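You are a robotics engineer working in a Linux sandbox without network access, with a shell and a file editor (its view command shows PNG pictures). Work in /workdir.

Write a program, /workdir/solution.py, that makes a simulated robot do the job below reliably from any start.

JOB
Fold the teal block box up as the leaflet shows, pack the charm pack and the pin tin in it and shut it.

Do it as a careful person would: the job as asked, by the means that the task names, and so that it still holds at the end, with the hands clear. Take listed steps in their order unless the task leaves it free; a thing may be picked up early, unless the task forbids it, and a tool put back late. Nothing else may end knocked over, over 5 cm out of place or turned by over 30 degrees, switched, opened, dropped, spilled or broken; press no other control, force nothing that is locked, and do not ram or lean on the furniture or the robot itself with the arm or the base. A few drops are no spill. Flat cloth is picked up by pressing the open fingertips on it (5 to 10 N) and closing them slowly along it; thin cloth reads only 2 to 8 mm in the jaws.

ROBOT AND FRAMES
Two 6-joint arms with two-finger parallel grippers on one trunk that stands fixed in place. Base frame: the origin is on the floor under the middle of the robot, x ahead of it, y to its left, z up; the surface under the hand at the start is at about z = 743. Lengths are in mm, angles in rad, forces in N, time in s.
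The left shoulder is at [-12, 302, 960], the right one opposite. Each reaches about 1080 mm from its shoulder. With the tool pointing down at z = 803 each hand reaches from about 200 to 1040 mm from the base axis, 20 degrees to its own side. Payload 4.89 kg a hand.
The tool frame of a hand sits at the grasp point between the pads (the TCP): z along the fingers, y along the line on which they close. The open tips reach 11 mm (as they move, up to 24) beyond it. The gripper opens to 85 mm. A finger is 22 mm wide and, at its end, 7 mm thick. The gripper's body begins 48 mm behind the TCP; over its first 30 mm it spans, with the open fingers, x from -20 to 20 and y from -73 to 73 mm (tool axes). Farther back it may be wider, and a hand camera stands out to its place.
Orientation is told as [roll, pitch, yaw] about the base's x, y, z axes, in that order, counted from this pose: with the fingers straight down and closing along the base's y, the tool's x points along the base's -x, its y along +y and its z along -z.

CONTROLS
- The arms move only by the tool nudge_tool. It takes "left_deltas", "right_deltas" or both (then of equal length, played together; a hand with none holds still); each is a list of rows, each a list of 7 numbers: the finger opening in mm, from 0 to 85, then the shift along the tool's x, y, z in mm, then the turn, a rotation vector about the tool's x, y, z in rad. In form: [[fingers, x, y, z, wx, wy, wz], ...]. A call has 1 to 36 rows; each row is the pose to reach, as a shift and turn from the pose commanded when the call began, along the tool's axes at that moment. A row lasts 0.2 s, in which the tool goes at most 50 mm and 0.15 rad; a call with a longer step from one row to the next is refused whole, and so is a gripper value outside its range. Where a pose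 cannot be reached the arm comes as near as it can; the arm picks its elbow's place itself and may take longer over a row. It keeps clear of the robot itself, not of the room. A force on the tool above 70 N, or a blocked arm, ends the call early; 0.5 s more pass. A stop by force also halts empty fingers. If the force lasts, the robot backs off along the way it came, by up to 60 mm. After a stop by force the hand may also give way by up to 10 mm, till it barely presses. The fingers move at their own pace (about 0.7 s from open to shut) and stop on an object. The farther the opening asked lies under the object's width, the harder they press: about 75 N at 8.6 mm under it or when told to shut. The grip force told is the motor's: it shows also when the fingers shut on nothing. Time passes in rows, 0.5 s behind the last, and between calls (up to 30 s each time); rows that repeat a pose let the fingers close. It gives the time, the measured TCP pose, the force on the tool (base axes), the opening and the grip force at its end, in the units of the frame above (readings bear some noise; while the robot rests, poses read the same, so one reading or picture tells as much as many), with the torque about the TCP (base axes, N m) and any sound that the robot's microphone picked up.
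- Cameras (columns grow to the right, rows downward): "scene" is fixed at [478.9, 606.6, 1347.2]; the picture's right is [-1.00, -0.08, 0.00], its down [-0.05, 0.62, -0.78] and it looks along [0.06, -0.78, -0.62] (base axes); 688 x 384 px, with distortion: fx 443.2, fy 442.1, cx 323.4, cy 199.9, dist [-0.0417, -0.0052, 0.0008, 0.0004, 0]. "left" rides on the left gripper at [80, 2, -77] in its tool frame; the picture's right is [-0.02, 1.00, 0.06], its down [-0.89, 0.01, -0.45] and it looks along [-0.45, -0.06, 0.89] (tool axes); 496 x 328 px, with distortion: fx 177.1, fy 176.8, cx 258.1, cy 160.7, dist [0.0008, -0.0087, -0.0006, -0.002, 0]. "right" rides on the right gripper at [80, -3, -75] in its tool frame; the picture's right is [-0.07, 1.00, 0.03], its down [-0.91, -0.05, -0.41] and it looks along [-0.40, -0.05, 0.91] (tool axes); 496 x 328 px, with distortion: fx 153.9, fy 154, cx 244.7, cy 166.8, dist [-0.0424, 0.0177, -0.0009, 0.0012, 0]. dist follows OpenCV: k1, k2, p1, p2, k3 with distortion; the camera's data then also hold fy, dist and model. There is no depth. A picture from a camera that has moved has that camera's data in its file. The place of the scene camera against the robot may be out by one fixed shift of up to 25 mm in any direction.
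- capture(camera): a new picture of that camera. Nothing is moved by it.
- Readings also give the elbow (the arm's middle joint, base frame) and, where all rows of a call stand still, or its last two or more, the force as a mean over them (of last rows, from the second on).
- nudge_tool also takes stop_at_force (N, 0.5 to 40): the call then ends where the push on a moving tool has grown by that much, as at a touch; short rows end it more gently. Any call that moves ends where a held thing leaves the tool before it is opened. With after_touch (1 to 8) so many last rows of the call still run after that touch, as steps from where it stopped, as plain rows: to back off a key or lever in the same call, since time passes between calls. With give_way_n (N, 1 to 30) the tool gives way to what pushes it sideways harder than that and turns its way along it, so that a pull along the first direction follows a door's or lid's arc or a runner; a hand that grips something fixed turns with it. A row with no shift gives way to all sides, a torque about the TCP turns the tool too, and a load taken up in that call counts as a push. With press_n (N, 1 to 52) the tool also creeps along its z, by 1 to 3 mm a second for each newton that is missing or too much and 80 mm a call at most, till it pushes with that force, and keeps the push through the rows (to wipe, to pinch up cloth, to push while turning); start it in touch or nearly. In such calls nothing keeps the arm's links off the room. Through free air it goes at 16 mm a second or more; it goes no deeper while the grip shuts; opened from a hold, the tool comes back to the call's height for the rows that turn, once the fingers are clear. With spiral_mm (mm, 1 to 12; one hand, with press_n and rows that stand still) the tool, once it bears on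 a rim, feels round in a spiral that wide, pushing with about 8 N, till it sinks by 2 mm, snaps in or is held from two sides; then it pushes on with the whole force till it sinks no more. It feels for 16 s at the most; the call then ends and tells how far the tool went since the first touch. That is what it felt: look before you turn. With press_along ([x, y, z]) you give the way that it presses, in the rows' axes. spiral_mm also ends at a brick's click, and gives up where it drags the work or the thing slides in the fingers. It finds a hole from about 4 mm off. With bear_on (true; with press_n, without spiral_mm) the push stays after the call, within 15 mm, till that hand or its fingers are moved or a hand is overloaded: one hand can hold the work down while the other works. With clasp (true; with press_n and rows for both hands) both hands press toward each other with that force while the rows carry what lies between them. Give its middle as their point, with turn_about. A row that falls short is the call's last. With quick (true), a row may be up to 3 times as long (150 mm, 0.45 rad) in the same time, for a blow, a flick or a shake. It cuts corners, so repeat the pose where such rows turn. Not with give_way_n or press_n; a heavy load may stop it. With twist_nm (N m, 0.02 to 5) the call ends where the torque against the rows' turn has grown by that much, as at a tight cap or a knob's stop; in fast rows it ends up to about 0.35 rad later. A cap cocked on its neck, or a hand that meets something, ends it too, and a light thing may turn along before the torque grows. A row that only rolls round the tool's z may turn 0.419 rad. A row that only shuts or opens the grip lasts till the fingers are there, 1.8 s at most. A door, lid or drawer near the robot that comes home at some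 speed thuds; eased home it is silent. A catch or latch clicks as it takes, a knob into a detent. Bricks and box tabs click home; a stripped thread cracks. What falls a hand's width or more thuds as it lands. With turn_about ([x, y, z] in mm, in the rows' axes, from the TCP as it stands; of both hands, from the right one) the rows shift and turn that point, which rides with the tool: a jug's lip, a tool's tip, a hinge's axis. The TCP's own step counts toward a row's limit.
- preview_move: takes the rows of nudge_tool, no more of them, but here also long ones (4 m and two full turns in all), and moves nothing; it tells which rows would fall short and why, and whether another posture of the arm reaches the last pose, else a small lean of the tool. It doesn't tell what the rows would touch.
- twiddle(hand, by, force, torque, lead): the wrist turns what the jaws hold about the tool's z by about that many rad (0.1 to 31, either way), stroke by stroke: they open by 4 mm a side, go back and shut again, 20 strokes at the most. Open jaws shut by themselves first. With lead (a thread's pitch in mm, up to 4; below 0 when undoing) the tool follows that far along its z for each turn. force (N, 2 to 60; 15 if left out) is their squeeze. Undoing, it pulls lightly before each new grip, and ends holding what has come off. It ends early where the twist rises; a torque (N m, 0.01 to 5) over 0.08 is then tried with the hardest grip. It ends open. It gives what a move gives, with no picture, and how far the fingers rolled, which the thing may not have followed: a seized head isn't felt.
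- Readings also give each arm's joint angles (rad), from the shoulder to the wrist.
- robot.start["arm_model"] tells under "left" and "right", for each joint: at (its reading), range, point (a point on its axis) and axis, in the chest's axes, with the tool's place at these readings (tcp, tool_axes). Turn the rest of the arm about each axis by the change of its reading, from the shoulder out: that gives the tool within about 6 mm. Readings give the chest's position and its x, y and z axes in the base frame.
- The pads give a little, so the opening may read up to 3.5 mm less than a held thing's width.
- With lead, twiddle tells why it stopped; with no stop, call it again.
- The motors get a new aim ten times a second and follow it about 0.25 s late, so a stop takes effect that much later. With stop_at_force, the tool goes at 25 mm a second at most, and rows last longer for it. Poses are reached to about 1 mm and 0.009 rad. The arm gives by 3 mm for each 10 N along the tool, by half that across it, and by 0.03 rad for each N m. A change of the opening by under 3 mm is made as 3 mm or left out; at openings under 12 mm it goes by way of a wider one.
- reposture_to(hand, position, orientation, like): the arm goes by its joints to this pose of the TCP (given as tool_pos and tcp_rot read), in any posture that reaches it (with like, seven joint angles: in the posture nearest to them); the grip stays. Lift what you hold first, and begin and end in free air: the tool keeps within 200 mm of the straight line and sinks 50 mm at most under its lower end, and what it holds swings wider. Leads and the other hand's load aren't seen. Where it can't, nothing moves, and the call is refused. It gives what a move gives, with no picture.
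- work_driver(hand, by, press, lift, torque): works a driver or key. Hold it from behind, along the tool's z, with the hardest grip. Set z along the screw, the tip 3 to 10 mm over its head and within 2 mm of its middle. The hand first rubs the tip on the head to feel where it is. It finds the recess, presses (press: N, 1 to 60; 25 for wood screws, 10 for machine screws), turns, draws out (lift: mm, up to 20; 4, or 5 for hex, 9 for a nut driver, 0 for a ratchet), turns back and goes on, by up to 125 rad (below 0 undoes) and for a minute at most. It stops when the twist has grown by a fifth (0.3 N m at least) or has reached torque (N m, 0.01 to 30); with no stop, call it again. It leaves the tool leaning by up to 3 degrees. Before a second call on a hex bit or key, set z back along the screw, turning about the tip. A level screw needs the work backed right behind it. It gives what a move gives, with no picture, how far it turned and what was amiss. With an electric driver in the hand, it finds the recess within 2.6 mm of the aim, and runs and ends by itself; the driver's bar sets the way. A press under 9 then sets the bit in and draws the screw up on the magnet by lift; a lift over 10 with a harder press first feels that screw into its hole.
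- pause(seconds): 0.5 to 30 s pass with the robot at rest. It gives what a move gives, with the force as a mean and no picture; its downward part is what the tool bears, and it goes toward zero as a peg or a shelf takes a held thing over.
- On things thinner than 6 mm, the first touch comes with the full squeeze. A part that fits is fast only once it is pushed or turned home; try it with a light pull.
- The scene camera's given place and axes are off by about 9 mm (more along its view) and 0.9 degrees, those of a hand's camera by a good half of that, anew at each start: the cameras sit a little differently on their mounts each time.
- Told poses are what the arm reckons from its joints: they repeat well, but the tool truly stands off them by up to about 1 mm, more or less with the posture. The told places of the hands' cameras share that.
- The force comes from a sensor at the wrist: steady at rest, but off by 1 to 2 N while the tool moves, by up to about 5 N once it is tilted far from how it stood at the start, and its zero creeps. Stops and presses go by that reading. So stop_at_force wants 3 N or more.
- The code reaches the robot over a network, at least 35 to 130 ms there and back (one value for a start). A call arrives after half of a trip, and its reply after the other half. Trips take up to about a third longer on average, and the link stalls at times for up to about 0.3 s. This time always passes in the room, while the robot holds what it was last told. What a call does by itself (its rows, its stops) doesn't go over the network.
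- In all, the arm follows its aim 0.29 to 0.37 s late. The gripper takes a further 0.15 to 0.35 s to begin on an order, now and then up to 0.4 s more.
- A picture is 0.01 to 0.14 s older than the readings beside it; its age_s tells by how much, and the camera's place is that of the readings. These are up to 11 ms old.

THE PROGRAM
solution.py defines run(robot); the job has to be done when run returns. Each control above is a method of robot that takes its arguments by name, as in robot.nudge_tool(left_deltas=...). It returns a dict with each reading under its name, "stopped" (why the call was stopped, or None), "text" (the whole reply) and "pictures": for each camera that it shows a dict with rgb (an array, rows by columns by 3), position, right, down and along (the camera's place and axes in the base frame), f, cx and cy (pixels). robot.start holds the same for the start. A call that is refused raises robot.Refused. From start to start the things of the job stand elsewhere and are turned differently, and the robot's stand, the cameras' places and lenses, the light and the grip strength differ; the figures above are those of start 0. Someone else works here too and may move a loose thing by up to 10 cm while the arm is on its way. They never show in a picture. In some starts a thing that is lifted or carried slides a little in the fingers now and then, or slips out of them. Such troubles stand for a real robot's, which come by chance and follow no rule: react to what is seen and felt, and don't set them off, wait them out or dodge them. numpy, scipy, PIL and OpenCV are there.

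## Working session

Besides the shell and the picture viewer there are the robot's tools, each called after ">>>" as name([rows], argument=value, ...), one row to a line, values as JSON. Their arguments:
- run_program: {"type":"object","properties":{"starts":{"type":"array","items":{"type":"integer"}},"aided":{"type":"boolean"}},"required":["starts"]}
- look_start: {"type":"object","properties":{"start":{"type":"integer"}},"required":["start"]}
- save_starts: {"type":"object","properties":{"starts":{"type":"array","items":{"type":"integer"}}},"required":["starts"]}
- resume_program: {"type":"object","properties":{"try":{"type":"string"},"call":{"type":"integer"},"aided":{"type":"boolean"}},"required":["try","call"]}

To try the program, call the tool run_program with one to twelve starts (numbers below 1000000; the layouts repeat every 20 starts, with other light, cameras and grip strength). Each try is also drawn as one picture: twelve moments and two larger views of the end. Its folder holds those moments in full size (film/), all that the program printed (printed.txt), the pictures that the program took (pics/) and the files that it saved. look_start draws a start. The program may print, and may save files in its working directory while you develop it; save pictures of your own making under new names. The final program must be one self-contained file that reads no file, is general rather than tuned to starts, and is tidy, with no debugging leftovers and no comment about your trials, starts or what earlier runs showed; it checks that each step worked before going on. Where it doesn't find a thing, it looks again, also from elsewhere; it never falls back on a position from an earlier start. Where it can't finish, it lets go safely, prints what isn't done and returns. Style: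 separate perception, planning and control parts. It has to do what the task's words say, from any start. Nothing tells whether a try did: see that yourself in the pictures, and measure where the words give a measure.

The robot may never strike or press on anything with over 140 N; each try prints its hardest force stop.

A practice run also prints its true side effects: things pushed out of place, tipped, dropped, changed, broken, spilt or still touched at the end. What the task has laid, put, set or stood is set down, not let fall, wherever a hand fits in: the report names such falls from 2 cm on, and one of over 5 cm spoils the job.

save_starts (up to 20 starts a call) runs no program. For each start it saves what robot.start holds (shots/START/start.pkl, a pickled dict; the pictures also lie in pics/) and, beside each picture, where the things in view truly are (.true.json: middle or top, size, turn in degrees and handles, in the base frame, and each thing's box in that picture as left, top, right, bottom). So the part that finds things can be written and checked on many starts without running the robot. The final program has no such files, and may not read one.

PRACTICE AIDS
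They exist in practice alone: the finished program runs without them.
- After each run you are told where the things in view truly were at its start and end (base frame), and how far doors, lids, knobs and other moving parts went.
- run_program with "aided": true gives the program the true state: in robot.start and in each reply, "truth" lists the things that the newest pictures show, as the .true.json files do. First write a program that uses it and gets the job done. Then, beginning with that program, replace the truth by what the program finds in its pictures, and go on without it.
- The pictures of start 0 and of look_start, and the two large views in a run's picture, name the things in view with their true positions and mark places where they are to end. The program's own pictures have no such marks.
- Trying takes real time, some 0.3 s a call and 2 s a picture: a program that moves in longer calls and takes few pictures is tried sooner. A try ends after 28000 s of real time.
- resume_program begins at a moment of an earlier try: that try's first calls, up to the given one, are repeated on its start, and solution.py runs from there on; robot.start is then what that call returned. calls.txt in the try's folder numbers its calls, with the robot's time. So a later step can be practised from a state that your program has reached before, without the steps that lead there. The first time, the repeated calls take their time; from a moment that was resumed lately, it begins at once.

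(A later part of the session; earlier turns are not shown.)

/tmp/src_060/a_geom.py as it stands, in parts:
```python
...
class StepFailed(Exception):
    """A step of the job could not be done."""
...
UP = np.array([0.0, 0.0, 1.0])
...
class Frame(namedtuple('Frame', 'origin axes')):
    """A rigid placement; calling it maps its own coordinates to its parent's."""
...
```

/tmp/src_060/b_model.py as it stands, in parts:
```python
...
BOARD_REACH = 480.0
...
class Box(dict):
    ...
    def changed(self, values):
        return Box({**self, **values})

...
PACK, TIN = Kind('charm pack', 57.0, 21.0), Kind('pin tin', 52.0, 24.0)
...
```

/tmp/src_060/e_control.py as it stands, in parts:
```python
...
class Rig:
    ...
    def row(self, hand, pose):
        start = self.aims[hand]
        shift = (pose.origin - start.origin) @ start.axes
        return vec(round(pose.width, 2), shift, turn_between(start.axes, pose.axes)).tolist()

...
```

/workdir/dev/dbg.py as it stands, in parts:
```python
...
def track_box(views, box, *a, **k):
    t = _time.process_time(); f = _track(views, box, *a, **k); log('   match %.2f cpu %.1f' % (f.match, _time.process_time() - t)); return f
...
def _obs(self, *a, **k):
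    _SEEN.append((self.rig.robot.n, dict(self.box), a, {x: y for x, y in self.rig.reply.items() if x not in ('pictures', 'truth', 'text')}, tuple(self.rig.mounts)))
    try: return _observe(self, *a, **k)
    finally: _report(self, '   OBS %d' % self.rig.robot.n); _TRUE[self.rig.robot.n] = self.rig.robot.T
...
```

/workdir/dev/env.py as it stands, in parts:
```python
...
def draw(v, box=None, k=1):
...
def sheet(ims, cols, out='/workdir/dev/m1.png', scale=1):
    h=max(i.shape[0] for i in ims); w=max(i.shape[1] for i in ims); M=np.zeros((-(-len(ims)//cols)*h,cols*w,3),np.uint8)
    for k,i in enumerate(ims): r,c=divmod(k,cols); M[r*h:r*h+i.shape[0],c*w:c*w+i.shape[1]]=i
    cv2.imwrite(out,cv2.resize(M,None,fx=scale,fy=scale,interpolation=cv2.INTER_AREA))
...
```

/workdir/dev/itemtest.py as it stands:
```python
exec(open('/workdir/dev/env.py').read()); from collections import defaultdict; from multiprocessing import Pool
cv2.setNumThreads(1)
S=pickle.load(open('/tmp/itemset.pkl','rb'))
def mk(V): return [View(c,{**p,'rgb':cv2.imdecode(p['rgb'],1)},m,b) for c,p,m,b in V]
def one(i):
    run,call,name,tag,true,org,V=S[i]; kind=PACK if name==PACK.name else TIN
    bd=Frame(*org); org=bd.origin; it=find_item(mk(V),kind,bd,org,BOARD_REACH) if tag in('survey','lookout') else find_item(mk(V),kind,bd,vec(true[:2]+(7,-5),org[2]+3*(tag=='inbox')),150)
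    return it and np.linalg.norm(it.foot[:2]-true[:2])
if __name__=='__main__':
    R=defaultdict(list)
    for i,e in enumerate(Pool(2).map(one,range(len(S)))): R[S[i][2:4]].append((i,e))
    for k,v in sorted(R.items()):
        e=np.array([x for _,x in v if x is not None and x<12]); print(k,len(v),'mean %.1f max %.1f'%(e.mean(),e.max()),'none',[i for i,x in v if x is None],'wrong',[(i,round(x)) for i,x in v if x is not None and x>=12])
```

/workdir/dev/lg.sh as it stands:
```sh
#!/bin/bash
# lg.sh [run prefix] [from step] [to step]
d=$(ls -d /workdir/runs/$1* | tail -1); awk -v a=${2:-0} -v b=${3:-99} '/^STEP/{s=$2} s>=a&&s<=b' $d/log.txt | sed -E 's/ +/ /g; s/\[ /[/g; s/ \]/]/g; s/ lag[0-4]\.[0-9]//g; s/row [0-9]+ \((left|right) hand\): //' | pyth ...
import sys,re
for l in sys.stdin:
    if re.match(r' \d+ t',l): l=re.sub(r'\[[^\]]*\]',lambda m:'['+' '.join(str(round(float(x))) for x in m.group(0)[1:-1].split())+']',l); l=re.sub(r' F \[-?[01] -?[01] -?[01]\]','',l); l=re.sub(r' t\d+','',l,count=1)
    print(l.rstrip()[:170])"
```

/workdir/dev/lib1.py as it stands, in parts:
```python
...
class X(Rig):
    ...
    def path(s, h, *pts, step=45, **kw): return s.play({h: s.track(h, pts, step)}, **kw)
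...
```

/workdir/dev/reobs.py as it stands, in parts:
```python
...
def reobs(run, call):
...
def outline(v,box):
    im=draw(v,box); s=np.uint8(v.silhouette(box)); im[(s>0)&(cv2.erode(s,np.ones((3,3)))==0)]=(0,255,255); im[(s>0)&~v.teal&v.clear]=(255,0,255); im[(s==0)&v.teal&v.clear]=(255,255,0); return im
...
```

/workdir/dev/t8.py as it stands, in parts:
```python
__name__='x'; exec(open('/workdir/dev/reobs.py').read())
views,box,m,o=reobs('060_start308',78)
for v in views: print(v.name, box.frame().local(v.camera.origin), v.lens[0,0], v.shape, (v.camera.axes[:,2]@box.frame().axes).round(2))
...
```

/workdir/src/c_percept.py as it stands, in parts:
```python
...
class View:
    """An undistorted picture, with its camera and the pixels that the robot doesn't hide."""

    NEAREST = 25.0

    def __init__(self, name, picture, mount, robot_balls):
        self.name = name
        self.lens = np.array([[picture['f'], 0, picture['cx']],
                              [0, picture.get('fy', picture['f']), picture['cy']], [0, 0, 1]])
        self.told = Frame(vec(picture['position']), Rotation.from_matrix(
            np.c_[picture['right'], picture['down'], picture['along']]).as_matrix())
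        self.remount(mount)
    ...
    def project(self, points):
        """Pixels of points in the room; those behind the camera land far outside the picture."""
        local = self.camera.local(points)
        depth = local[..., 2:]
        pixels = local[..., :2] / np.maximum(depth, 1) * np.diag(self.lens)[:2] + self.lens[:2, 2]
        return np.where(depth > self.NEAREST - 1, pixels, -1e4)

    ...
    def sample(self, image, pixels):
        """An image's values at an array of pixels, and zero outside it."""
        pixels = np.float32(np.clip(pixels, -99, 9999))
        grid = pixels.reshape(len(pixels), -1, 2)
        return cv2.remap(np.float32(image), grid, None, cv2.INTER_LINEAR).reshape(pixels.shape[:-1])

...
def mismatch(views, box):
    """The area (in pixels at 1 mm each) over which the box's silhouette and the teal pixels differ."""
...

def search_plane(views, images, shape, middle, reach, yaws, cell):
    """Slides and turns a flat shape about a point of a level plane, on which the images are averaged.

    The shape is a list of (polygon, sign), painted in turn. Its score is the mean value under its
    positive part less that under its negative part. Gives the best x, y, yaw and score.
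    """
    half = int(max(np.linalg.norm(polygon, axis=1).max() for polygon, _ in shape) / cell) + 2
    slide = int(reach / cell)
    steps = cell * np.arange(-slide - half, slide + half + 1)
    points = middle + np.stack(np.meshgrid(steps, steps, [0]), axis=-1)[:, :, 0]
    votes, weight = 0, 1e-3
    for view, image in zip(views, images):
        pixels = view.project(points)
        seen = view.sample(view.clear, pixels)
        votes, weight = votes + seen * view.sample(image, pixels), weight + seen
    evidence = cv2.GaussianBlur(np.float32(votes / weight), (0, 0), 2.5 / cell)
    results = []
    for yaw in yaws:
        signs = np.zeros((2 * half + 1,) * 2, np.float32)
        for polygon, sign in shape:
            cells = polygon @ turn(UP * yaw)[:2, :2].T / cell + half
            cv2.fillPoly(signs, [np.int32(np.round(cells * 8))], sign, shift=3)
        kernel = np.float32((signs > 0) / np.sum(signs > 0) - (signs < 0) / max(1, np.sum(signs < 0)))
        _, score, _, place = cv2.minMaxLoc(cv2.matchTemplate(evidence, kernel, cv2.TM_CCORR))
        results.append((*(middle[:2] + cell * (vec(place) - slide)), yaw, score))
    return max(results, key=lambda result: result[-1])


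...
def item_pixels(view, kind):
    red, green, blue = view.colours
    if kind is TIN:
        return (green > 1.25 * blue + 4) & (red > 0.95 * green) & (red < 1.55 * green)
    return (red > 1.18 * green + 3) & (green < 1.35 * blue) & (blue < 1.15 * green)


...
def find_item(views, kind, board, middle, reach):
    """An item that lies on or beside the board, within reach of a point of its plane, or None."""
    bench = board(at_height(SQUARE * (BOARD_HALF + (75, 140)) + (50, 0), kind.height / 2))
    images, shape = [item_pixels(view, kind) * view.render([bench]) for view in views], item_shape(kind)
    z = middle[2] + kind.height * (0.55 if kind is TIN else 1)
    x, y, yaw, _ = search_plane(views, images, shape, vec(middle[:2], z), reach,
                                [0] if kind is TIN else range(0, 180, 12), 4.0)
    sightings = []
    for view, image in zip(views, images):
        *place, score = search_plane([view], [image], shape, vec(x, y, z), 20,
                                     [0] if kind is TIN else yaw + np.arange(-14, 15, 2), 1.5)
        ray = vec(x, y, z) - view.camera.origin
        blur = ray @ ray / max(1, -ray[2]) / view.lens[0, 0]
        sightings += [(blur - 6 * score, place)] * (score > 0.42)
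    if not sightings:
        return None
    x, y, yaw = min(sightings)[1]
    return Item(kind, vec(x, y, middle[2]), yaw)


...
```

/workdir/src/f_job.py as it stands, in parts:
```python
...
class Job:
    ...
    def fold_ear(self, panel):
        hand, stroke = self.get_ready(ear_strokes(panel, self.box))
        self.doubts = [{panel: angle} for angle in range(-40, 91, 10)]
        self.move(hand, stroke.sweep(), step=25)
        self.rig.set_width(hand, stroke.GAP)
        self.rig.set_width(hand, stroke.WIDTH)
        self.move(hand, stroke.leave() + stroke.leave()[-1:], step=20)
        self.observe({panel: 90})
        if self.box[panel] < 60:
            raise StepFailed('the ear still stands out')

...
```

```bash
cd /workdir && for t in 1.33 1.42; do sed -i -E "s/green > 1\.[0-9]+ \* blue \+ 4/green > $t * blue + 4/" src/c_percept.py; OMP_NUM_THREADS=1 python3 dev/itemtest.py | grep tin | cut -c1-220; done; cat > dev/t10.py <<'E'
__name__='x'; exec(open('/workdir/dev/itemtest.py').read())
ims=[]
for i in (38,53,43,228,191):
    run,call,name,tag,true,org,V=S[i]; views=mk(V); bd=Frame(*org); it=find_item(views,TIN,bd,bd.origin,BOARD_REACH); row=[]
    for v in views:
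        p=v.project(true[None])[0]
        if 0<p[0]<v.shape[1] and 0<p[1]<v.shape[0]:
            im=draw(v); m=np.uint8(item_pixels(v,TIN)); im[(m>0)&(cv2.erode(m,np.ones((3,3)))==0)]=(255,0,255); im=cv2.copyMakeBorder(im,30,30,30,30,0); x,y=np.int32(p)+30
            if it: cv2.circle(im,tuple(np.int32(v.project(it.foot[None]+UP*12)[0])+30),0,(0,255,0))
            row.append(cv2.resize(im[y-30:y+30,x-30:x+30],None,fx=2.5,fy=2.5))
    ims+=(row+[np.zeros((150,150,3),np.uint8)]*6)[:6]
sheet(ims,6)
E
python3 dev/t10.py
```

```text
('pin tin', 'close') 38 mean 3.0 max 5.6 none [] wrong []
('pin tin', 'inbox') 26 mean 3.9 max 6.1 none [] wrong []
('pin tin', 'lookout') 17 mean 4.5 max 7.4 none [191] wrong [(38, 20), (61, 20), (110, 19)]
('pin tin', 'survey') 40 mean 3.8 max 7.5 none [1, 13, 20, 27, 49, 81, 120, 127, 141, 149, 164, 174, 189, 211] wrong [(37, 14), (53, 18), (60, 14), (90, 18), (109, 14), (228, 14)]
('pin tin', 'close') 38 mean 3.1 max 5.6 none [] wrong []
('pin tin', 'inbox') 26 mean 3.8 max 6.1 none [] wrong []
('pin tin', 'lookout') 17 mean 4.5 max 8.1 none [191] wrong [(61, 19), (110, 19)]
('pin tin', 'survey') 40 mean 3.6 max 7.6 none [1, 13, 20, 27, 49, 81, 120, 127, 141, 149, 164, 174, 189, 211] wrong [(37, 14), (53, 18), (60, 14), (90, 17), (109, 14), (228, 14)]
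```

View /workdir/dev/m1.png

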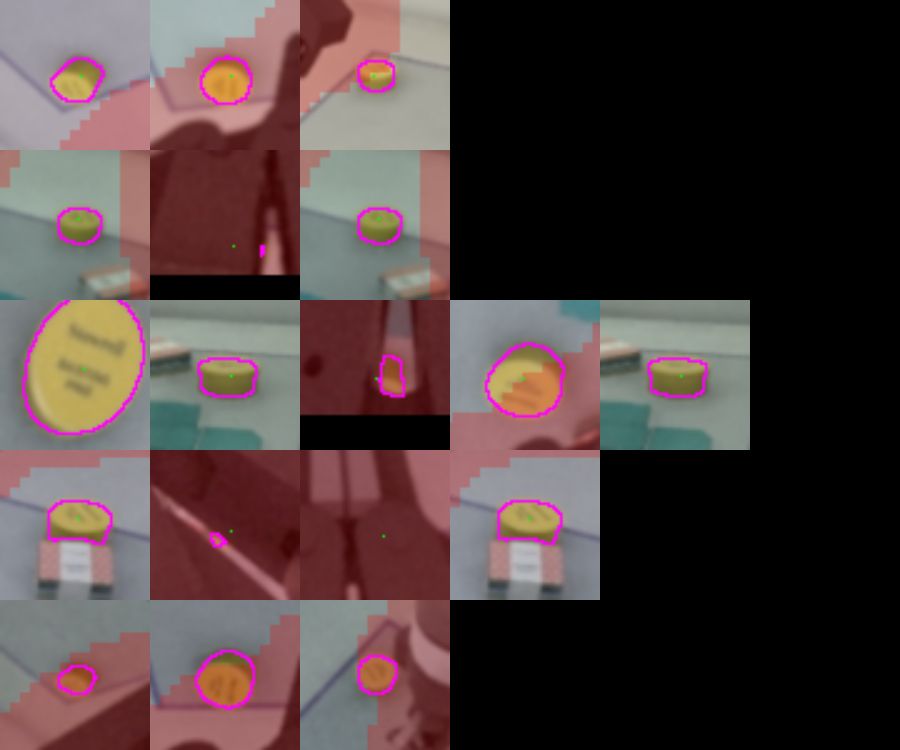

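```bash
cd /workdir && sed -i -E "s/green > 1\.[0-9]+ \* blue \+ 4/green > 1.3 * blue + 4/" src/c_percept.py && python3 - <<'E'
import sys; sys.path.insert(0,'dev'); from ed import *
sub('c_percept.py','def search_plane(views, images, shape, middle, reach, yaws, cell):','def search_plane(views, images, shape, middle, reach, yaws, cell, unlike_robot=False):')
sub('c_percept.py','''    positive part less that under its negative part. Gives the best x, y, yaw and score.
''','''    positive part less that under its negative part. A colour that is unlike the robot's counts also
    where the robot might hide it. Gives the best x, y, yaw and score.
''')
sub('c_percept.py','seen = view.sample(view.clear, pixels)','seen = view.sample(view.clear | (image > 0) & unlike_robot, pixels)')
sub('c_percept.py','[0] if kind is TIN else range(0, 180, 12), 4.0)','[0] if kind is TIN else range(0, 180, 12), 4.0, unlike_robot=True)')
sub('c_percept.py','[0] if kind is TIN else yaw + np.arange(-14, 15, 2), 1.5)','[0] if kind is TIN else yaw + np.arange(-14, 15, 2), 1.5, unlike_robot=True)')
E
OMP_NUM_THREADS=1 python3 dev/itemtest.py
```

```text
('charm pack', 'close') 33 mean 2.0 max 7.8 none [] wrong []
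('charm pack', 'inbox') 27 mean 1.3 max 2.7 none [] wrong []
('charm pack', 'lookout') 20 mean 1.5 max 5.2 none [] wrong []
('charm pack', 'survey') 40 mean 3.2 max 9.1 none [0, 26, 40, 57, 63, 76, 101, 115, 155, 163, 188, 210] wrong []
('pin tin', 'close') 38 mean 3.1 max 5.6 none [] wrong []
('pin tin', 'inbox') 26 mean 3.9 max 6.1 none [] wrong []
('pin tin', 'lookout') 17 mean 4.9 max 7.4 none [] wrong [(150, 13)]
('pin tin', 'survey') 40 mean 5.9 max 10.9 none [20, 127, 141, 164, 174] wrong [(13, 16), (27, 13), (43, 15), (53, 21), (90, 21), (228, 17)]
```

```bash
cd /workdir && sed -i "s/_SEEN.append((self.rig.robot.n, dict(self.box), a, /_SEEN.append((self.rig.robot.n, dict(self.box), (a[0] if a else None, self.doubts), /" dev/dbg.py && cat > dev/t7.py <<'E'
__name__='x'; exec(open('/workdir/dev/reobs.py').read())
for near in (25,8):
  View.NEAREST=near
  for run,call,p in (('060_start308',78,('ear',-1,1)),('060_start308',97,('ear',-1,1)),('060_start316',120,('ear',1,-1)),('060_start316',140,('ear',1,-1))):
    views,box,m,o=reobs(run,call); o=[{p:a} for a in range(-40,91,10)]
    g=track_box(views,box,m,o); f=track_box(views,box,m,())
    print(near,run,call,round(f.match,2),round(g.box[p]),[[round(mismatch([v],f.box.changed({p:a}))-mismatch([v],f.box)) for v in views] for a in (-40,0,20,50)])
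sheet([outline(v,f.box)[:328,:496] for v in views],3)
E
python3 dev/t7.py
```

```text
25 060_start308 78 0.81 50 [[468, 849, 4], [-8, -117, 548], [-8, -600, 332], [-8, -912, 28]]
25 060_start308 97 0.81 50 [[464, 200, 24], [0, -91, 680], [-6, -563, 420], [-6, -886, 92]]
25 060_start316 120 0.87 51 [[472, 207, 779], [65, -423, 145], [-9, -727, 156], [-9, -839, 94]]
25 060_start316 140 0.78 50 [[1057, 17, 764], [-21, -161, 127], [0, -299, 156], [0, -319, 86]]
8 060_start308 78 0.99 89 [[468, 0, 4], [-8, 0, 548], [-8, 0, 332], [-8, 0, 28]]
8 060_start308 97 0.98 89 [[464, 0, 24], [0, 0, 680], [-6, 0, 420], [-6, 0, 92]]
8 060_start316 120 0.94 92 [[472, 0, 779], [65, 0, 145], [-9, 0, 156], [-9, 0, 94]]
8 060_start316 140 0.82 92 [[1057, 0, 764], [-21, 0, 127], [0, 0, 156], [0, 0, 86]]
```

View /workdir/dev/m1.png

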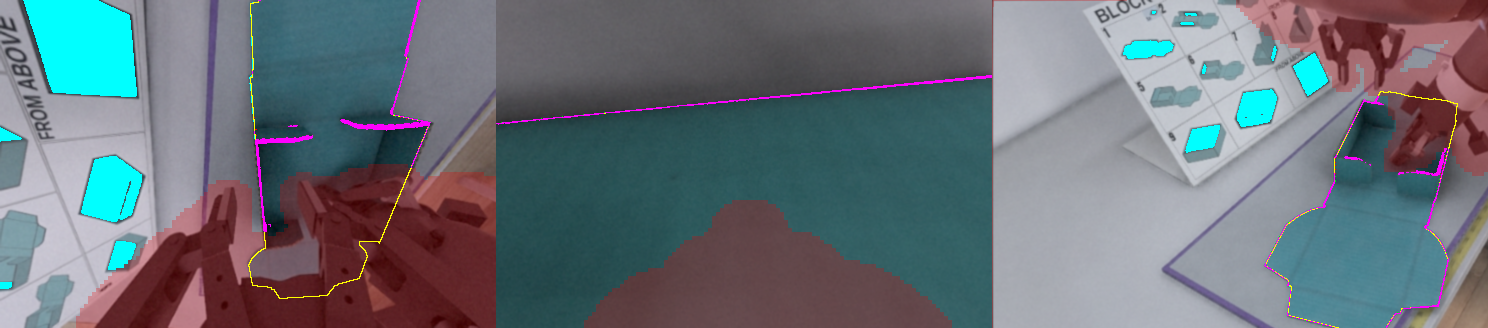

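```bash
cd /workdir && python3 - <<'E'
import sys; sys.path.insert(0,'dev'); from ed import *
sub('c_percept.py','NEAREST = 25.0','NEAREST = 8.0')
sub('f_job.py','for angle in range(-40, 91, 10)]','for angle in range(-40, 21, 10)]')
sub('f_job.py','''        if self.box[panel] < 60:
            raise StepFailed('the ear''','''        if self.box[panel] < 45:
            raise StepFailed('the ear''')
E
bash dev/lg.sh 060_start305 7 7 | sed -n 22,70p; echo; bash dev/lg.sh 060_start307 14 14 | head -34
```

```text
 152 l4 [0 15 6] F [-10 4 39]
 153 l4 [0 15 6] F [-1 -1 44]
 154 r8 [-36 -110 52] F [-3 -1 1] w56.3/56 g0 fw=63 wt=56 iw=30
 155 r18 [-34 -79 20] lag5.6 F [-2 8 8] w19.6/13 g14 fw=89 wt=89 iw=74 lfe=90
 156 r1 [-35 -79 20] lag5.4 F [-1 8 8] w19.6/4 g26
 157 r4 [-34 -79 20] lag5.5 F [-1 8 11] w19.3/4 g26 iw=76
 158 r3 [-34 -79 20] F [-2 8 8] w19.3/4 g26 wt=87
 159 r3 [-34 -79 21] F [1 6 4] w18.8/4 g26 iw=78
 160 r3 [-34 -80 21] F [2 6 0] w18.5/4 g25 wt=85
 161 r3 [-34 -80 21] F [3 6 -4] w17.9/4 g24 wt=84 iw=82
 162 r3 [-34 -80 21] lag5.4 F [5 7 -10] w17.6/4 g22 wt=82 iw=85
 163 r3 [-34 -81 21] lag7.0 F [6 5 -11] w16.5/4 g20 wt=79 iw=89
 164 l4 [-1 15 97] lag23.4 wt=76 iw=93
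 165 l8 [60 -80 96]
 166 l2 [60 -80 68] iw=95
 167 l4 [61 -79 54] lag14.6 F [-1 3 18] tilt2
 168 l4 [61 -78 52] F [-3 6 33]
 169 r1 [-35 -84 24] w24.4/24 g0 wt=74 iw=88
 170 l3 [59 -80 69] lag33.7 iw=85
 171 r1 [-34 -84 28] w56.0/56 g0 fw=86 wt=67 iw=70
 172 l5 [59 -80 146] r5 [-35 -83 110] w55.7/56 g0 fw=51 wt=50 iw=56
FAILED the tabs do not click home
 173 l2 [59 -80 156]
 174 r2 [-35 -83 120] w55.7/56 g0
 match 0.97 cpu 0.5
 OBS 177 err [-0. 1.3 -0.] -0.1 wt 42/50 iw 64/56 lbe 92/88 rbe 91/87
 178 l6 [0 15 106] r6 [-35 -186 101] w55.7/56 g0
 match 0.95 cpu 0.4
 OBS 181 err [-1.7 -3.1 -0.] -0.2 fw 55/51 wt 46/50 iw 65/56 lbe 92/88 rfe 91/88
 182 l5 [0 15 10]
 183 l4 [0 15 6] F [-12 4 39]
 184 l4 [0 15 6] F [-3 1 44]
 185 r8 [-36 -110 54] F [-3 -1 0] w55.7/56 g0
 186 r18 [-35 -78 22] lag6.1 F [1 8 5] w15.7/13 g5 fw=89 wt=77 iw=92
 187 r1 [-35 -78 22] lag6.0 F [2 7 5] w15.7/4 g24 iw=94
 188 r4 [-35 -78 22] lag5.8 F [3 7 4] w15.1/4 g23 wt=76
 189 r3 [-35 -78 22] F [0 6 3] w15.1/4 g23 iw=96
 190 r3 [-35 -79 22] F [1 6 -1] w14.8/4 g22
 191 r3 [-35 -79 22] F [2 7 -5] w14.8/4 g22
 192 r3 [-35 -79 22] F [3 7 -9] w14.3/4 g21 wt=74 iw=98
 193 r3 [-35 -79 22] lag6.2 F [5 6 -13] w14.0/4 g20
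 194 r3 [-35 -81 23] lag6.8 F [6 4 -16] w9.2/4 g18 wt=70 iw=110
 195 l4 [-2 16 97] lag23.5
 196 l4 [40 -80 98]
 197 l2 [40 -80 69]
 198 l4 [41 -79 58] lag10.6 F [-2 4 24] tilt2
 199 l4 [42 -77 56] F [-1 6 33] wt=75 iw=106 tilt2
 200 r1 [-35 -82 26] w23.5/24 g0 wt=88 iw=91 click, click
 201 l3 [39 -80 73] lag32.9

STEP 14 shut the box call 338
 339 l36 [-3 354 145] F [2 -2 2] r36 [0 -104 103]
 340 l4 [0 356 137] F [2 -2 2] r4 [1 -111 104]
 match 0.87 cpu 0.2
 OBS 343 err [-0.8 0.3 -0.1] 0.1 wt 87/93 iw 92/86 lf 48/52 lbe 98/92 rlw 100/97 rbe 92/88
 344 r5 [0 -100 44]
 345 l6 [-1 340 11] F [2 -2 1]
 346 l28 [-2 13 124] F [3 -1 2] bw=90 l=48 rbe=90
 347 r5 [0 -152 130] w41.6/42 g0
 348 l6 [-3 -6 94] F [2 -1 3] l=66
 match 0.89 cpu 0.5
 OBS 351 err [0.2 -0.3 -0.1] 0.1 wt 87/93 iw 92/86 llw 102/97
 352 r4 [1 -73 128] F [0 -2 0] w41.6/42 g0
 353 r4 [1 -74 106] w41.6/42 g0 l=69 lf=58
 354 l7 [-2 107 46] F [2 -1 0]
 355 l2 [-2 98 46] F [3 1 0] lf=62
 356 r11 [0 -49 93] F [0 -5 1] w42.5/42 g2 l=72 lf=113
 357 r9 [0 -59 73] w43.2/42 g4 l=79 lf=106
 358 r4 [0 -78 75] w41.9/42 g1 lf=96
 359 r9 [1 -84 64] lag24.0 F [-1 -2 3] w41.2/42 g0 bw=87 l=88 lf=91 FELT
 360 l3 [-2 128 121]
 361 r4 [2 -83 163] w42.5/42 g0
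 362 l24 [22 163 157] r24 [-62 -154 156]
 match 0.74 cpu 0.5
 OBS 365 err [0.8 0.9 -0.1] -0.0 wt 87/93 iw 92/86 llw 103/97
FAILED the lid does not stay down
 366 l2 [22 182 168]
 367 r2 [-62 -135 166]
 match 0.93 cpu 0.5
 OBS 370 err [0.7 -0.5 -0.1] 0.0 wt 87/93 iw 92/86 llw 104/97
 371 l24 [1 358 137] F [1 -2 1] r24 [0 -110 104]
 match 0.92 cpu 0.5
 OBS 374 [718. 194.8 742.9] 53.6 wt 87/93 iw 92/86 bw 82/87 l 92/88 llw 104/97
 375 r5 [0 -101 45]
```

```bash
cd /workdir; bash dev/lg.sh 060_start307 14 14 | sed -n 35,60p; for s in 300 301 302 303 304 305 306 307 312 316 318; do echo -n "$s: "; bash dev/lg.sh 060_start$s 7 8 | grep -oE "w[0-9.]+/(4|0|13) g[0-9]+" | tr '\n' ' ' | cut -c1-170; echo; done; for s in 300 301 302 304 305 306 312 316 318; do bash dev/lg.sh 060_start$s 14 14 | grep FELT; done
```

```text
 376 l6 [0 342 10] F [2 -2 1]
 377 l28 [-1 16 121] F [2 -1 1]
 378 r5 [0 -152 130] w41.9/42 g0
 379 l6 [-1 -5 92] F [2 -2 2]
 match 0.92 cpu 0.5
 OBS 382 [717.6 197. 742.9] 53.8 wt 87/93 iw 92/86 llw 106/97 rlw 118/97 rbe 86/90
 383 r5 [0 -73 128] w41.9/42 g0
 384 r4 [0 -73 106] w41.9/42 g0
 385 l7 [-1 109 44] F [2 -1 0]
 386 l3 [-1 100 44]
 387 r11 [0 -48 94] F [0 -2 0] w41.9/42 g0
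 388 r9 [0 -59 72] w41.9/42 g0 l=90
 389 r4 [0 -79 76] w41.9/42 g0
 390 r9 [0 -79 46] F [-1 -1 6] w42.5/42 g2 l=95 lf=85
 391 l3 [0 129 119] F [2 -2 0]
 392 r4 [0 -79 141] w41.9/42 g0
 393 l23 [25 165 156] r23 [-64 -153 156]
 match 0.82 cpu 0.6
 OBS 396 [718.9 197.5 742.9] 53.4 wt 87/93 iw 92/86 llw 106/97
END [718.9 197.5 742.9] 53.4 wt 87/93 iw 92/86 llw 106/97
300: w19.9/13 g44 w18.1/4 g64 w16.8/4 g57 w16.0/4 g51 w14.7/4 g45 w9.2/4 g32 w2.7/0 g63 w2.7/0 g64 w2.7/0 g63 w2.7/0 g63 

301: w20.0/13 g13 w19.7/4 g20 w18.1/4 g16 w15.9/4 g13 w9.2/4 g18 w3.2/0 g15 w3.2/0 g15 w3.2/0 g15 w3.2/0 g15 

302: w22.1/13 g26 w22.1/4 g29 w21.6/4 g29 w21.6/4 g28 w21.1/4 g27 w21.1/4 g27 w20.8/4 g26 w14.8/4 g25 w10.0/4 g22 w3.1/0 g25 w3.1/0 g24 w3.1/0 g25 w3.1/0 g25 

303: w15.1/13 g8 w9.4/4 g22 w9.4/4 g22 w2.9/0 g31 w2.9/0 g32 w3.2/0 g32 w3.2/0 g32 

304: w19.9/13 g69 w14.3/4 g58 w9.2/4 g70 w2.8/0 g87 w2.8/0 g87 w2.8/0 g87 w2.8/0 g87 

305: w19.6/13 g14 w19.6/4 g26 w19.3/4 g26 w19.3/4 g26 w18.8/4 g26 w18.5/4 g25 w17.9/4 g24 w17.6/4 g22 w16.5/4 g20 w15.7/13 g5 w15.7/4 g24 w15.1/4 g23 w15.1/4 g23 w14.8/4 g22 w

306: w16.0/13 g23 w9.2/4 g58 w9.2/4 g59 w2.9/0 g73 w2.9/0 g73 w2.9/0 g73 w2.9/0 g73 

307: w13.7/13 g13 w9.5/4 g28 w9.5/4 g28 w3.2/0 g33 w3.2/0 g33 w2.9/0 g33 w3.2/0 g32 

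312: w21.6/13 g50 w21.2/4 g49 w19.6/4 g51 w19.2/4 g49 w17.6/4 g40 w9.2/4 g39 w2.8/0 g55 w2.8/0 g56 w2.8/0 g55 w2.8/0 g55 

316: w16.6/13 g24 w9.3/4 g64 w9.3/4 g64 w2.9/0 g83 w2.9/0 g83 w2.9/0 g83 w2.9/0 g83 

318: w21.3/13 g28 w20.8/4 g26 w20.3/4 g26 w19.5/4 g24 w18.5/4 g20 w14.8/4 g27 w12.5/4 g21 w9.1/4 g21 w3.1/0 g23 w2.9/0 g23 w2.9/0 g24 w3.1/0 g24 
```

```bash
cd /workdir && grep -n "^class \|^def \|    def " src/d_plan.py | tr '\n' ' ' | cut -c1-200; echo; sed -n '/^class Roll/,/^def roll_strokes/p' src/d_plan.py; sed -n '/^def roll_strokes/,/^class /p' src/d_plan.py; cat src/e_control.py
```

```text
7:def aim(yaw, lean_u=0.0, lean_v=0.0): 13:def at_tip(tip, axes, width=0.0): 17:def placed(frame, pose): 21:def shifted(pose, by): 25:def blend(start, goal, share): 31:def tip_extent(axes, direction):

class RollOver(Pusher):
    """One open finger sweeps the inner wall down over the front ears; the other backs the front wall up."""

    WIDTH = 56.0
    ARC = ((-10, 44, -25), (20, 43, -22), (45, 42, -14), (65, 41, -6), (86, 40, 0))
    pins, shapes = WallRaise.pins, WallRaise.shapes
    presses = [(across, FRONT_V + 6.5, RIM) for across in (-40, 40, -60, 60)]

    def before_wall(self, z):
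        return self.jaws_at((-185, z), -20, self.WIDTH)

    def rolling(self):
        path = [self.jaws_at((-109, 52), -35, self.WIDTH)]
        for angle, radius, lean in self.ARC:
            inner = vec(FRONT_V + 6.5, RIM - 0.5) + radius * heading(-angle) + CARD / 2 * heading(90 - angle)
            width = (inner[0] - FRONT_V + 2.5) / cos(lean)
            path.append(self.jaws_at(inner - width / 2 * heading(-lean), lean, width))
        return path

    def poses(self):
        return [self.before_wall(HOVER), self.before_wall(60)] + self.rolling()


def heading(angle):
    return vec(cos(angle), sin(angle))


def lid_point(back, lid, distance):
    """The point (v, z) of the lid's middle plane at this distance from its crease."""
    return vec(BACK_V, CARD / 2) + WALL * heading(back) + distance * heading(back + lid)


class LidPush(Pusher):
    """From behind: brings the lid over, and then backs up the box while the lid is shut."""

    LEAN, AJAR = 25.0, 69.0
    ARC = ((8, 0), (15, 0), (25, 2), (35, 5), (45, 10), (60, 18), (75, 27), (88, 40), (90, 50))

    def on_lid(self, back, lid):
        """The lid's front corner rides on the fingers' side, till its face meets their end."""
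        if back + lid < 90 - self.LEAN:
            below = min(28, 2.5 * back)
            return self.edge_at(lid_point(back, lid, LID + CARD / 2) - below * heading(90 - self.LEAN), self.LEAN)
        reach = np.interp(back + lid, (65, 102, 159), (135, 104, 110))
        return self.edge_at(lid_point(back, lid, reach) + CARD / 2 * heading(back + lid - 90), self.LEAN)

    def behind_flap(self, z):
        return self.edge_at((FLAP_V + 22 + min(z, 45) * 0.5, z), self.LEAN)

    def behind_wall(self, off, z=45.0):
        return self.edge_at((BACK_V + CARD / 2 + off, z), 10)

    def poses(self):
        return [self.behind_flap(HOVER + 40), self.behind_flap(14), self.on_lid(60, 18), self.on_lid(90, 50),
                self.on_lid(90, self.AJAR), self.behind_wall(35), self.behind_wall(0)]


class FlapTuck(Pusher):
    """From the front: keeps the box from sliding; then one finger holds the lid while the other bends the flap in."""

    LEAN, WIDTH = -22.0, 42.0

    def at(self, point):
        return self.jaws_at(point, self.LEAN, self.WIDTH)

    def before_wall(self, off, z=40.0):
        return self.jaws_at((FRONT_V - CARD / 2 - 8 - off, z), -33, 0.0)

    def astride(self, lid, flap, up=0.0):
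        """The fingers' ends touch the lid and the flap, which stand at these angles."""
        panels = np.c_[-heading(90 + lid), heading(90 + lid + flap)]
        faces = CARD / 2 * np.c_[heading(lid), heading(lid + flap)]
        distances = np.linalg.solve(panels * (1, -1), self.WIDTH * heading(-self.LEAN) - faces @ (1, -1))
        return self.at(lid_point(90, lid, LID) + (panels * distances + faces).mean(1) + (0, up))

    def bending(self, flap):
        return [self.astride(70.5, angle) for angle in (85, 100, flap)]

    def lowering(self, flap):
        return [self.astride(75.5, flap - 3), self.astride(81, 98)]

    def on_top(self, z):
        return self.at((-57, z) - self.WIDTH / 2 * heading(-self.LEAN))

    def poses(self):
        return [self.before_wall(12, HOVER), self.before_wall(1), self.before_wall(1), self.at((-150, 125)),
                self.astride(69, 62), self.lowering(116)[-1], self.on_top(RIM)]


def costing(stroke, cost):
    stroke.cost = cost
    return stroke


def crease_strokes(panel, length, angle, places):
    return [costing(Crease(panel, length, angle, along, flip, lean), 0.2 * rank + abs(lean) / 4)
            for (rank, along), flip, lean in product(enumerate(places), (0, 180), (0, -12, 12))]


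def raise_strokes():
    return [costing(WallRaise(across, tilt, flip), abs(across) / 12 + abs(tilt) / 4)
            for across, flip, tilt in product((0, -12, 12, -45, 45), (0, 180), (0, -8, 8, -15, 15))]


def roll_strokes():
def roll_strokes():
    return [costing(RollOver(across, tilt, flip), abs(across) / 25 + abs(tilt) / 8)
            for across, flip, tilt in product((-20, 20, -35, 35, -48, 48), (0, 180), (0, -10, 10, -20, 20))]


def ear_strokes(panel, box):
    wall = 90 - box['side', panel[1]]
    return [costing(EarPinch(panel, box, flip, tilt, *leans), rank + abs(tilt) / 7)
            for flip, tilt, (rank, leans) in product((0, 180), (0, -12, 12),
                                                     enumerate([(wall, wall), (-12, wall), (-22, -5)]))]


def swing_strokes():
    return [costing(LidSwing(across, flip, tilt, lean), abs(across) / 25 + abs(tilt) / 20 + (40 - lean) / 10)
            for across, flip, tilt, lean in product((0, -35, 35), (0, 180), (0, -15, 15, -28, 28), (40, 28))]


def gap(balls, others):
    """The least distance between two sets of balls."""
    if not len(others):
        return np.inf
    return (cdist(balls[:, :3], others[:, :3]) - balls[:, 3:] - others[:, 3]).min()


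def card_balls(*boxes):
    return at_height(np.vstack([box.raised_points() for box in boxes]), CARD / 2)


Plan = namedtuple('Plan', 'cost hand stroke pin')
Fetch = namedtuple('Fetch', 'cost hand yaw lean aside')


class Planner:
# ---------------------------------------------------------------------------------- control

class Rig:
    """Moves the arms, and reads their senses and the cameras."""

    ROWS, ROW_TURN = 36, 0.14
    GIVE = 0.3    # mm for each newton from the side

    def __init__(self, robot):
        self.robot, self.reply = robot, robot.start
        self.arms = {hand: Arm(robot.start, hand) for hand in HANDS}
        self.aims = {hand: self.pose(hand) for hand in HANDS}
        self.mounts = TOLD_MOUNTS
        self.sounds = ''
        self.laden = set()

    def pose(self, hand):
        return read_pose(self.reply, hand)

    def force(self, hand):
        return vec(self.reply[hand + '_force'])

    def views(self, pictures=None):
        pictures = pictures or {name: self.robot.capture(camera=name)['pictures'][name] for name in CAMERAS}
        return [View(name, picture, self.mounts.values[CAMERAS.index(name)],
                     np.vstack([self.arms[hand].balls(self.pose(hand), hand != name) for hand in HANDS]))
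                for name, picture in pictures.items()]

    def resync(self, hand):
        """Takes the measured pose for the commanded one, as after a stop or once a hand is free."""
        self.aims[hand] = self.pose(hand)._replace(width=self.aims[hand].width)

    def row(self, hand, pose):
        start = self.aims[hand]
        shift = (pose.origin - start.origin) @ start.axes
        return vec(round(pose.width, 2), shift, turn_between(start.axes, pose.axes)).tolist()

    def nudge(self, tracks, **options):
        rows = {hand + '_deltas': [self.row(hand, pose) for pose in track] for hand, track in tracks.items()}
        try:
            self.reply = self.robot.nudge_tool(**rows, **options)
        except self.robot.Refused as refusal:
            raise StepFailed(f'a move was refused: {refusal}')
        self.sounds += self.reply.get('heard') or ''
        for hand, track in tracks.items():
            self.aims[hand] = track[-1]
            if self.reply['stopped']:
                self.resync(hand)
        return self.reply['stopped']

    def play(self, tracks, **options):
        """Plays tracks of equal length, a pose to a row. Gives why they were stopped, or None.

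        A lost load is also reported where card ceases to lean on open fingers, or where a grip slackens
        for a moment; the tracks then go on.
        """
        done = false_alarms = 0
        while done < min(map(len, tracks.values())):
            stopped = self.nudge({hand: track[done:done + self.ROWS] for hand, track in tracks.items()}, **options)
            lost = re.search(r'row (\d+).*left the tool', stopped or '')
            if lost and false_alarms < 4 and all(map(self.is_held_open, self.laden & set(tracks))):
                done, false_alarms = done + int(lost[1]) - 1, false_alarms + 1
            elif stopped:
                return stopped
            else:
                done += self.ROWS
        return None

    def lines(self, paths, step):
        """Tracks of straight lines through paths of equal length, at most step to a row."""
        tracks = {hand: [self.aims[hand]] for hand in paths}
        for goals in zip(*paths.values()):
            starts = [track[-1] for track in tracks.values()]
            count = 1 + int(max(max(np.linalg.norm(goal.origin - start.origin) / step,
                                    np.linalg.norm(turn_between(start.axes, goal.axes)) / self.ROW_TURN)
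                                for start, goal in zip(starts, goals)))
            for track, start, goal in zip(tracks.values(), starts, goals):
                track += [blend(start, goal, (row + 1) / count) for row in range(count)]
        return {hand: track[1:] for hand, track in tracks.items()}

    def move_hands(self, paths, step=45.0):
        stopped = self.play(self.lines(paths, step))
        if stopped:
            raise StepFailed(stopped)

    def check_arrival(self, hands):
        if any(np.linalg.norm(self.pose(hand).origin - self.aims[hand].origin) > 12 for hand in hands):
            for hand in hands:
                self.resync(hand)
            raise StepFailed('an arm does not get where it should')

    def move(self, hand, poses, step=40.0):
        self.move_hands({hand: poses}, step)

    def feel(self, hand, poses, force, step=5.0):
        """Moves slowly till the push on the hand has grown by force. Gives whether it has."""
        return bool(self.play(self.lines({hand: poses}, step), stop_at_force=force))

    def press_down(self, hand, force, shift=0.0, **options):
        down = (-UP @ self.aims[hand].axes).tolist()
        self.play({hand: [shifted(self.aims[hand], shift)] * 4}, press_n=force, press_along=down, **options)
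        self.resync(hand)

    def bear_down(self, hand, force):
        """Presses straight down and stays so. Gives the force that the hand has taken up."""
        free = self.force(hand)
        self.press_down(hand, force, bear_on=True)
        self.press_down(hand, force, (self.force(hand) - free) * (self.GIVE, self.GIVE, 0), bear_on=True)
        return (self.force(hand) - free)[2]

    def rise(self, hand, by):
        self.move(hand, [shifted(self.aims[hand], UP * by)] * 2)
        self.resync(hand)

    def set_width(self, hand, width):
        self.laden.discard(hand)
        self.play({hand: [self.aims[hand]._replace(width=width)]})
        if self.is_gripping(hand):
            self.play({hand: [self.aims[hand]] * 4})    # the grip force settles only while rows are played
        if self.is_gripping(hand):
            self.laden.add(hand)

    def grip_lightly(self, hand, size):
        """Shuts the fingers in small steps till they press on a thing of about this size."""
        for width in np.arange(size + 7, size - 18, -3.05):
            self.set_width(hand, width)
            if self.is_gripping(hand, 12) and self.is_held_open(hand, 2.5):
                break

    def set_down(self, hand, depth):
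        """Lowers what a hand holds till it touches, and lets go of it."""
        self.feel(hand, [shifted(self.aims[hand], -UP * depth)], 4, step=3)
        self.set_width(hand, min(OPEN, self.pose(hand).width + 13))

    def is_held_open(self, hand, by=1.0):
        return self.pose(hand).width > self.aims[hand].width + by

    def is_gripping(self, hand, force=4):
        return self.reply[hand + '_grip_force'] > force and self.reply[hand + '_width'] > 1.5
```

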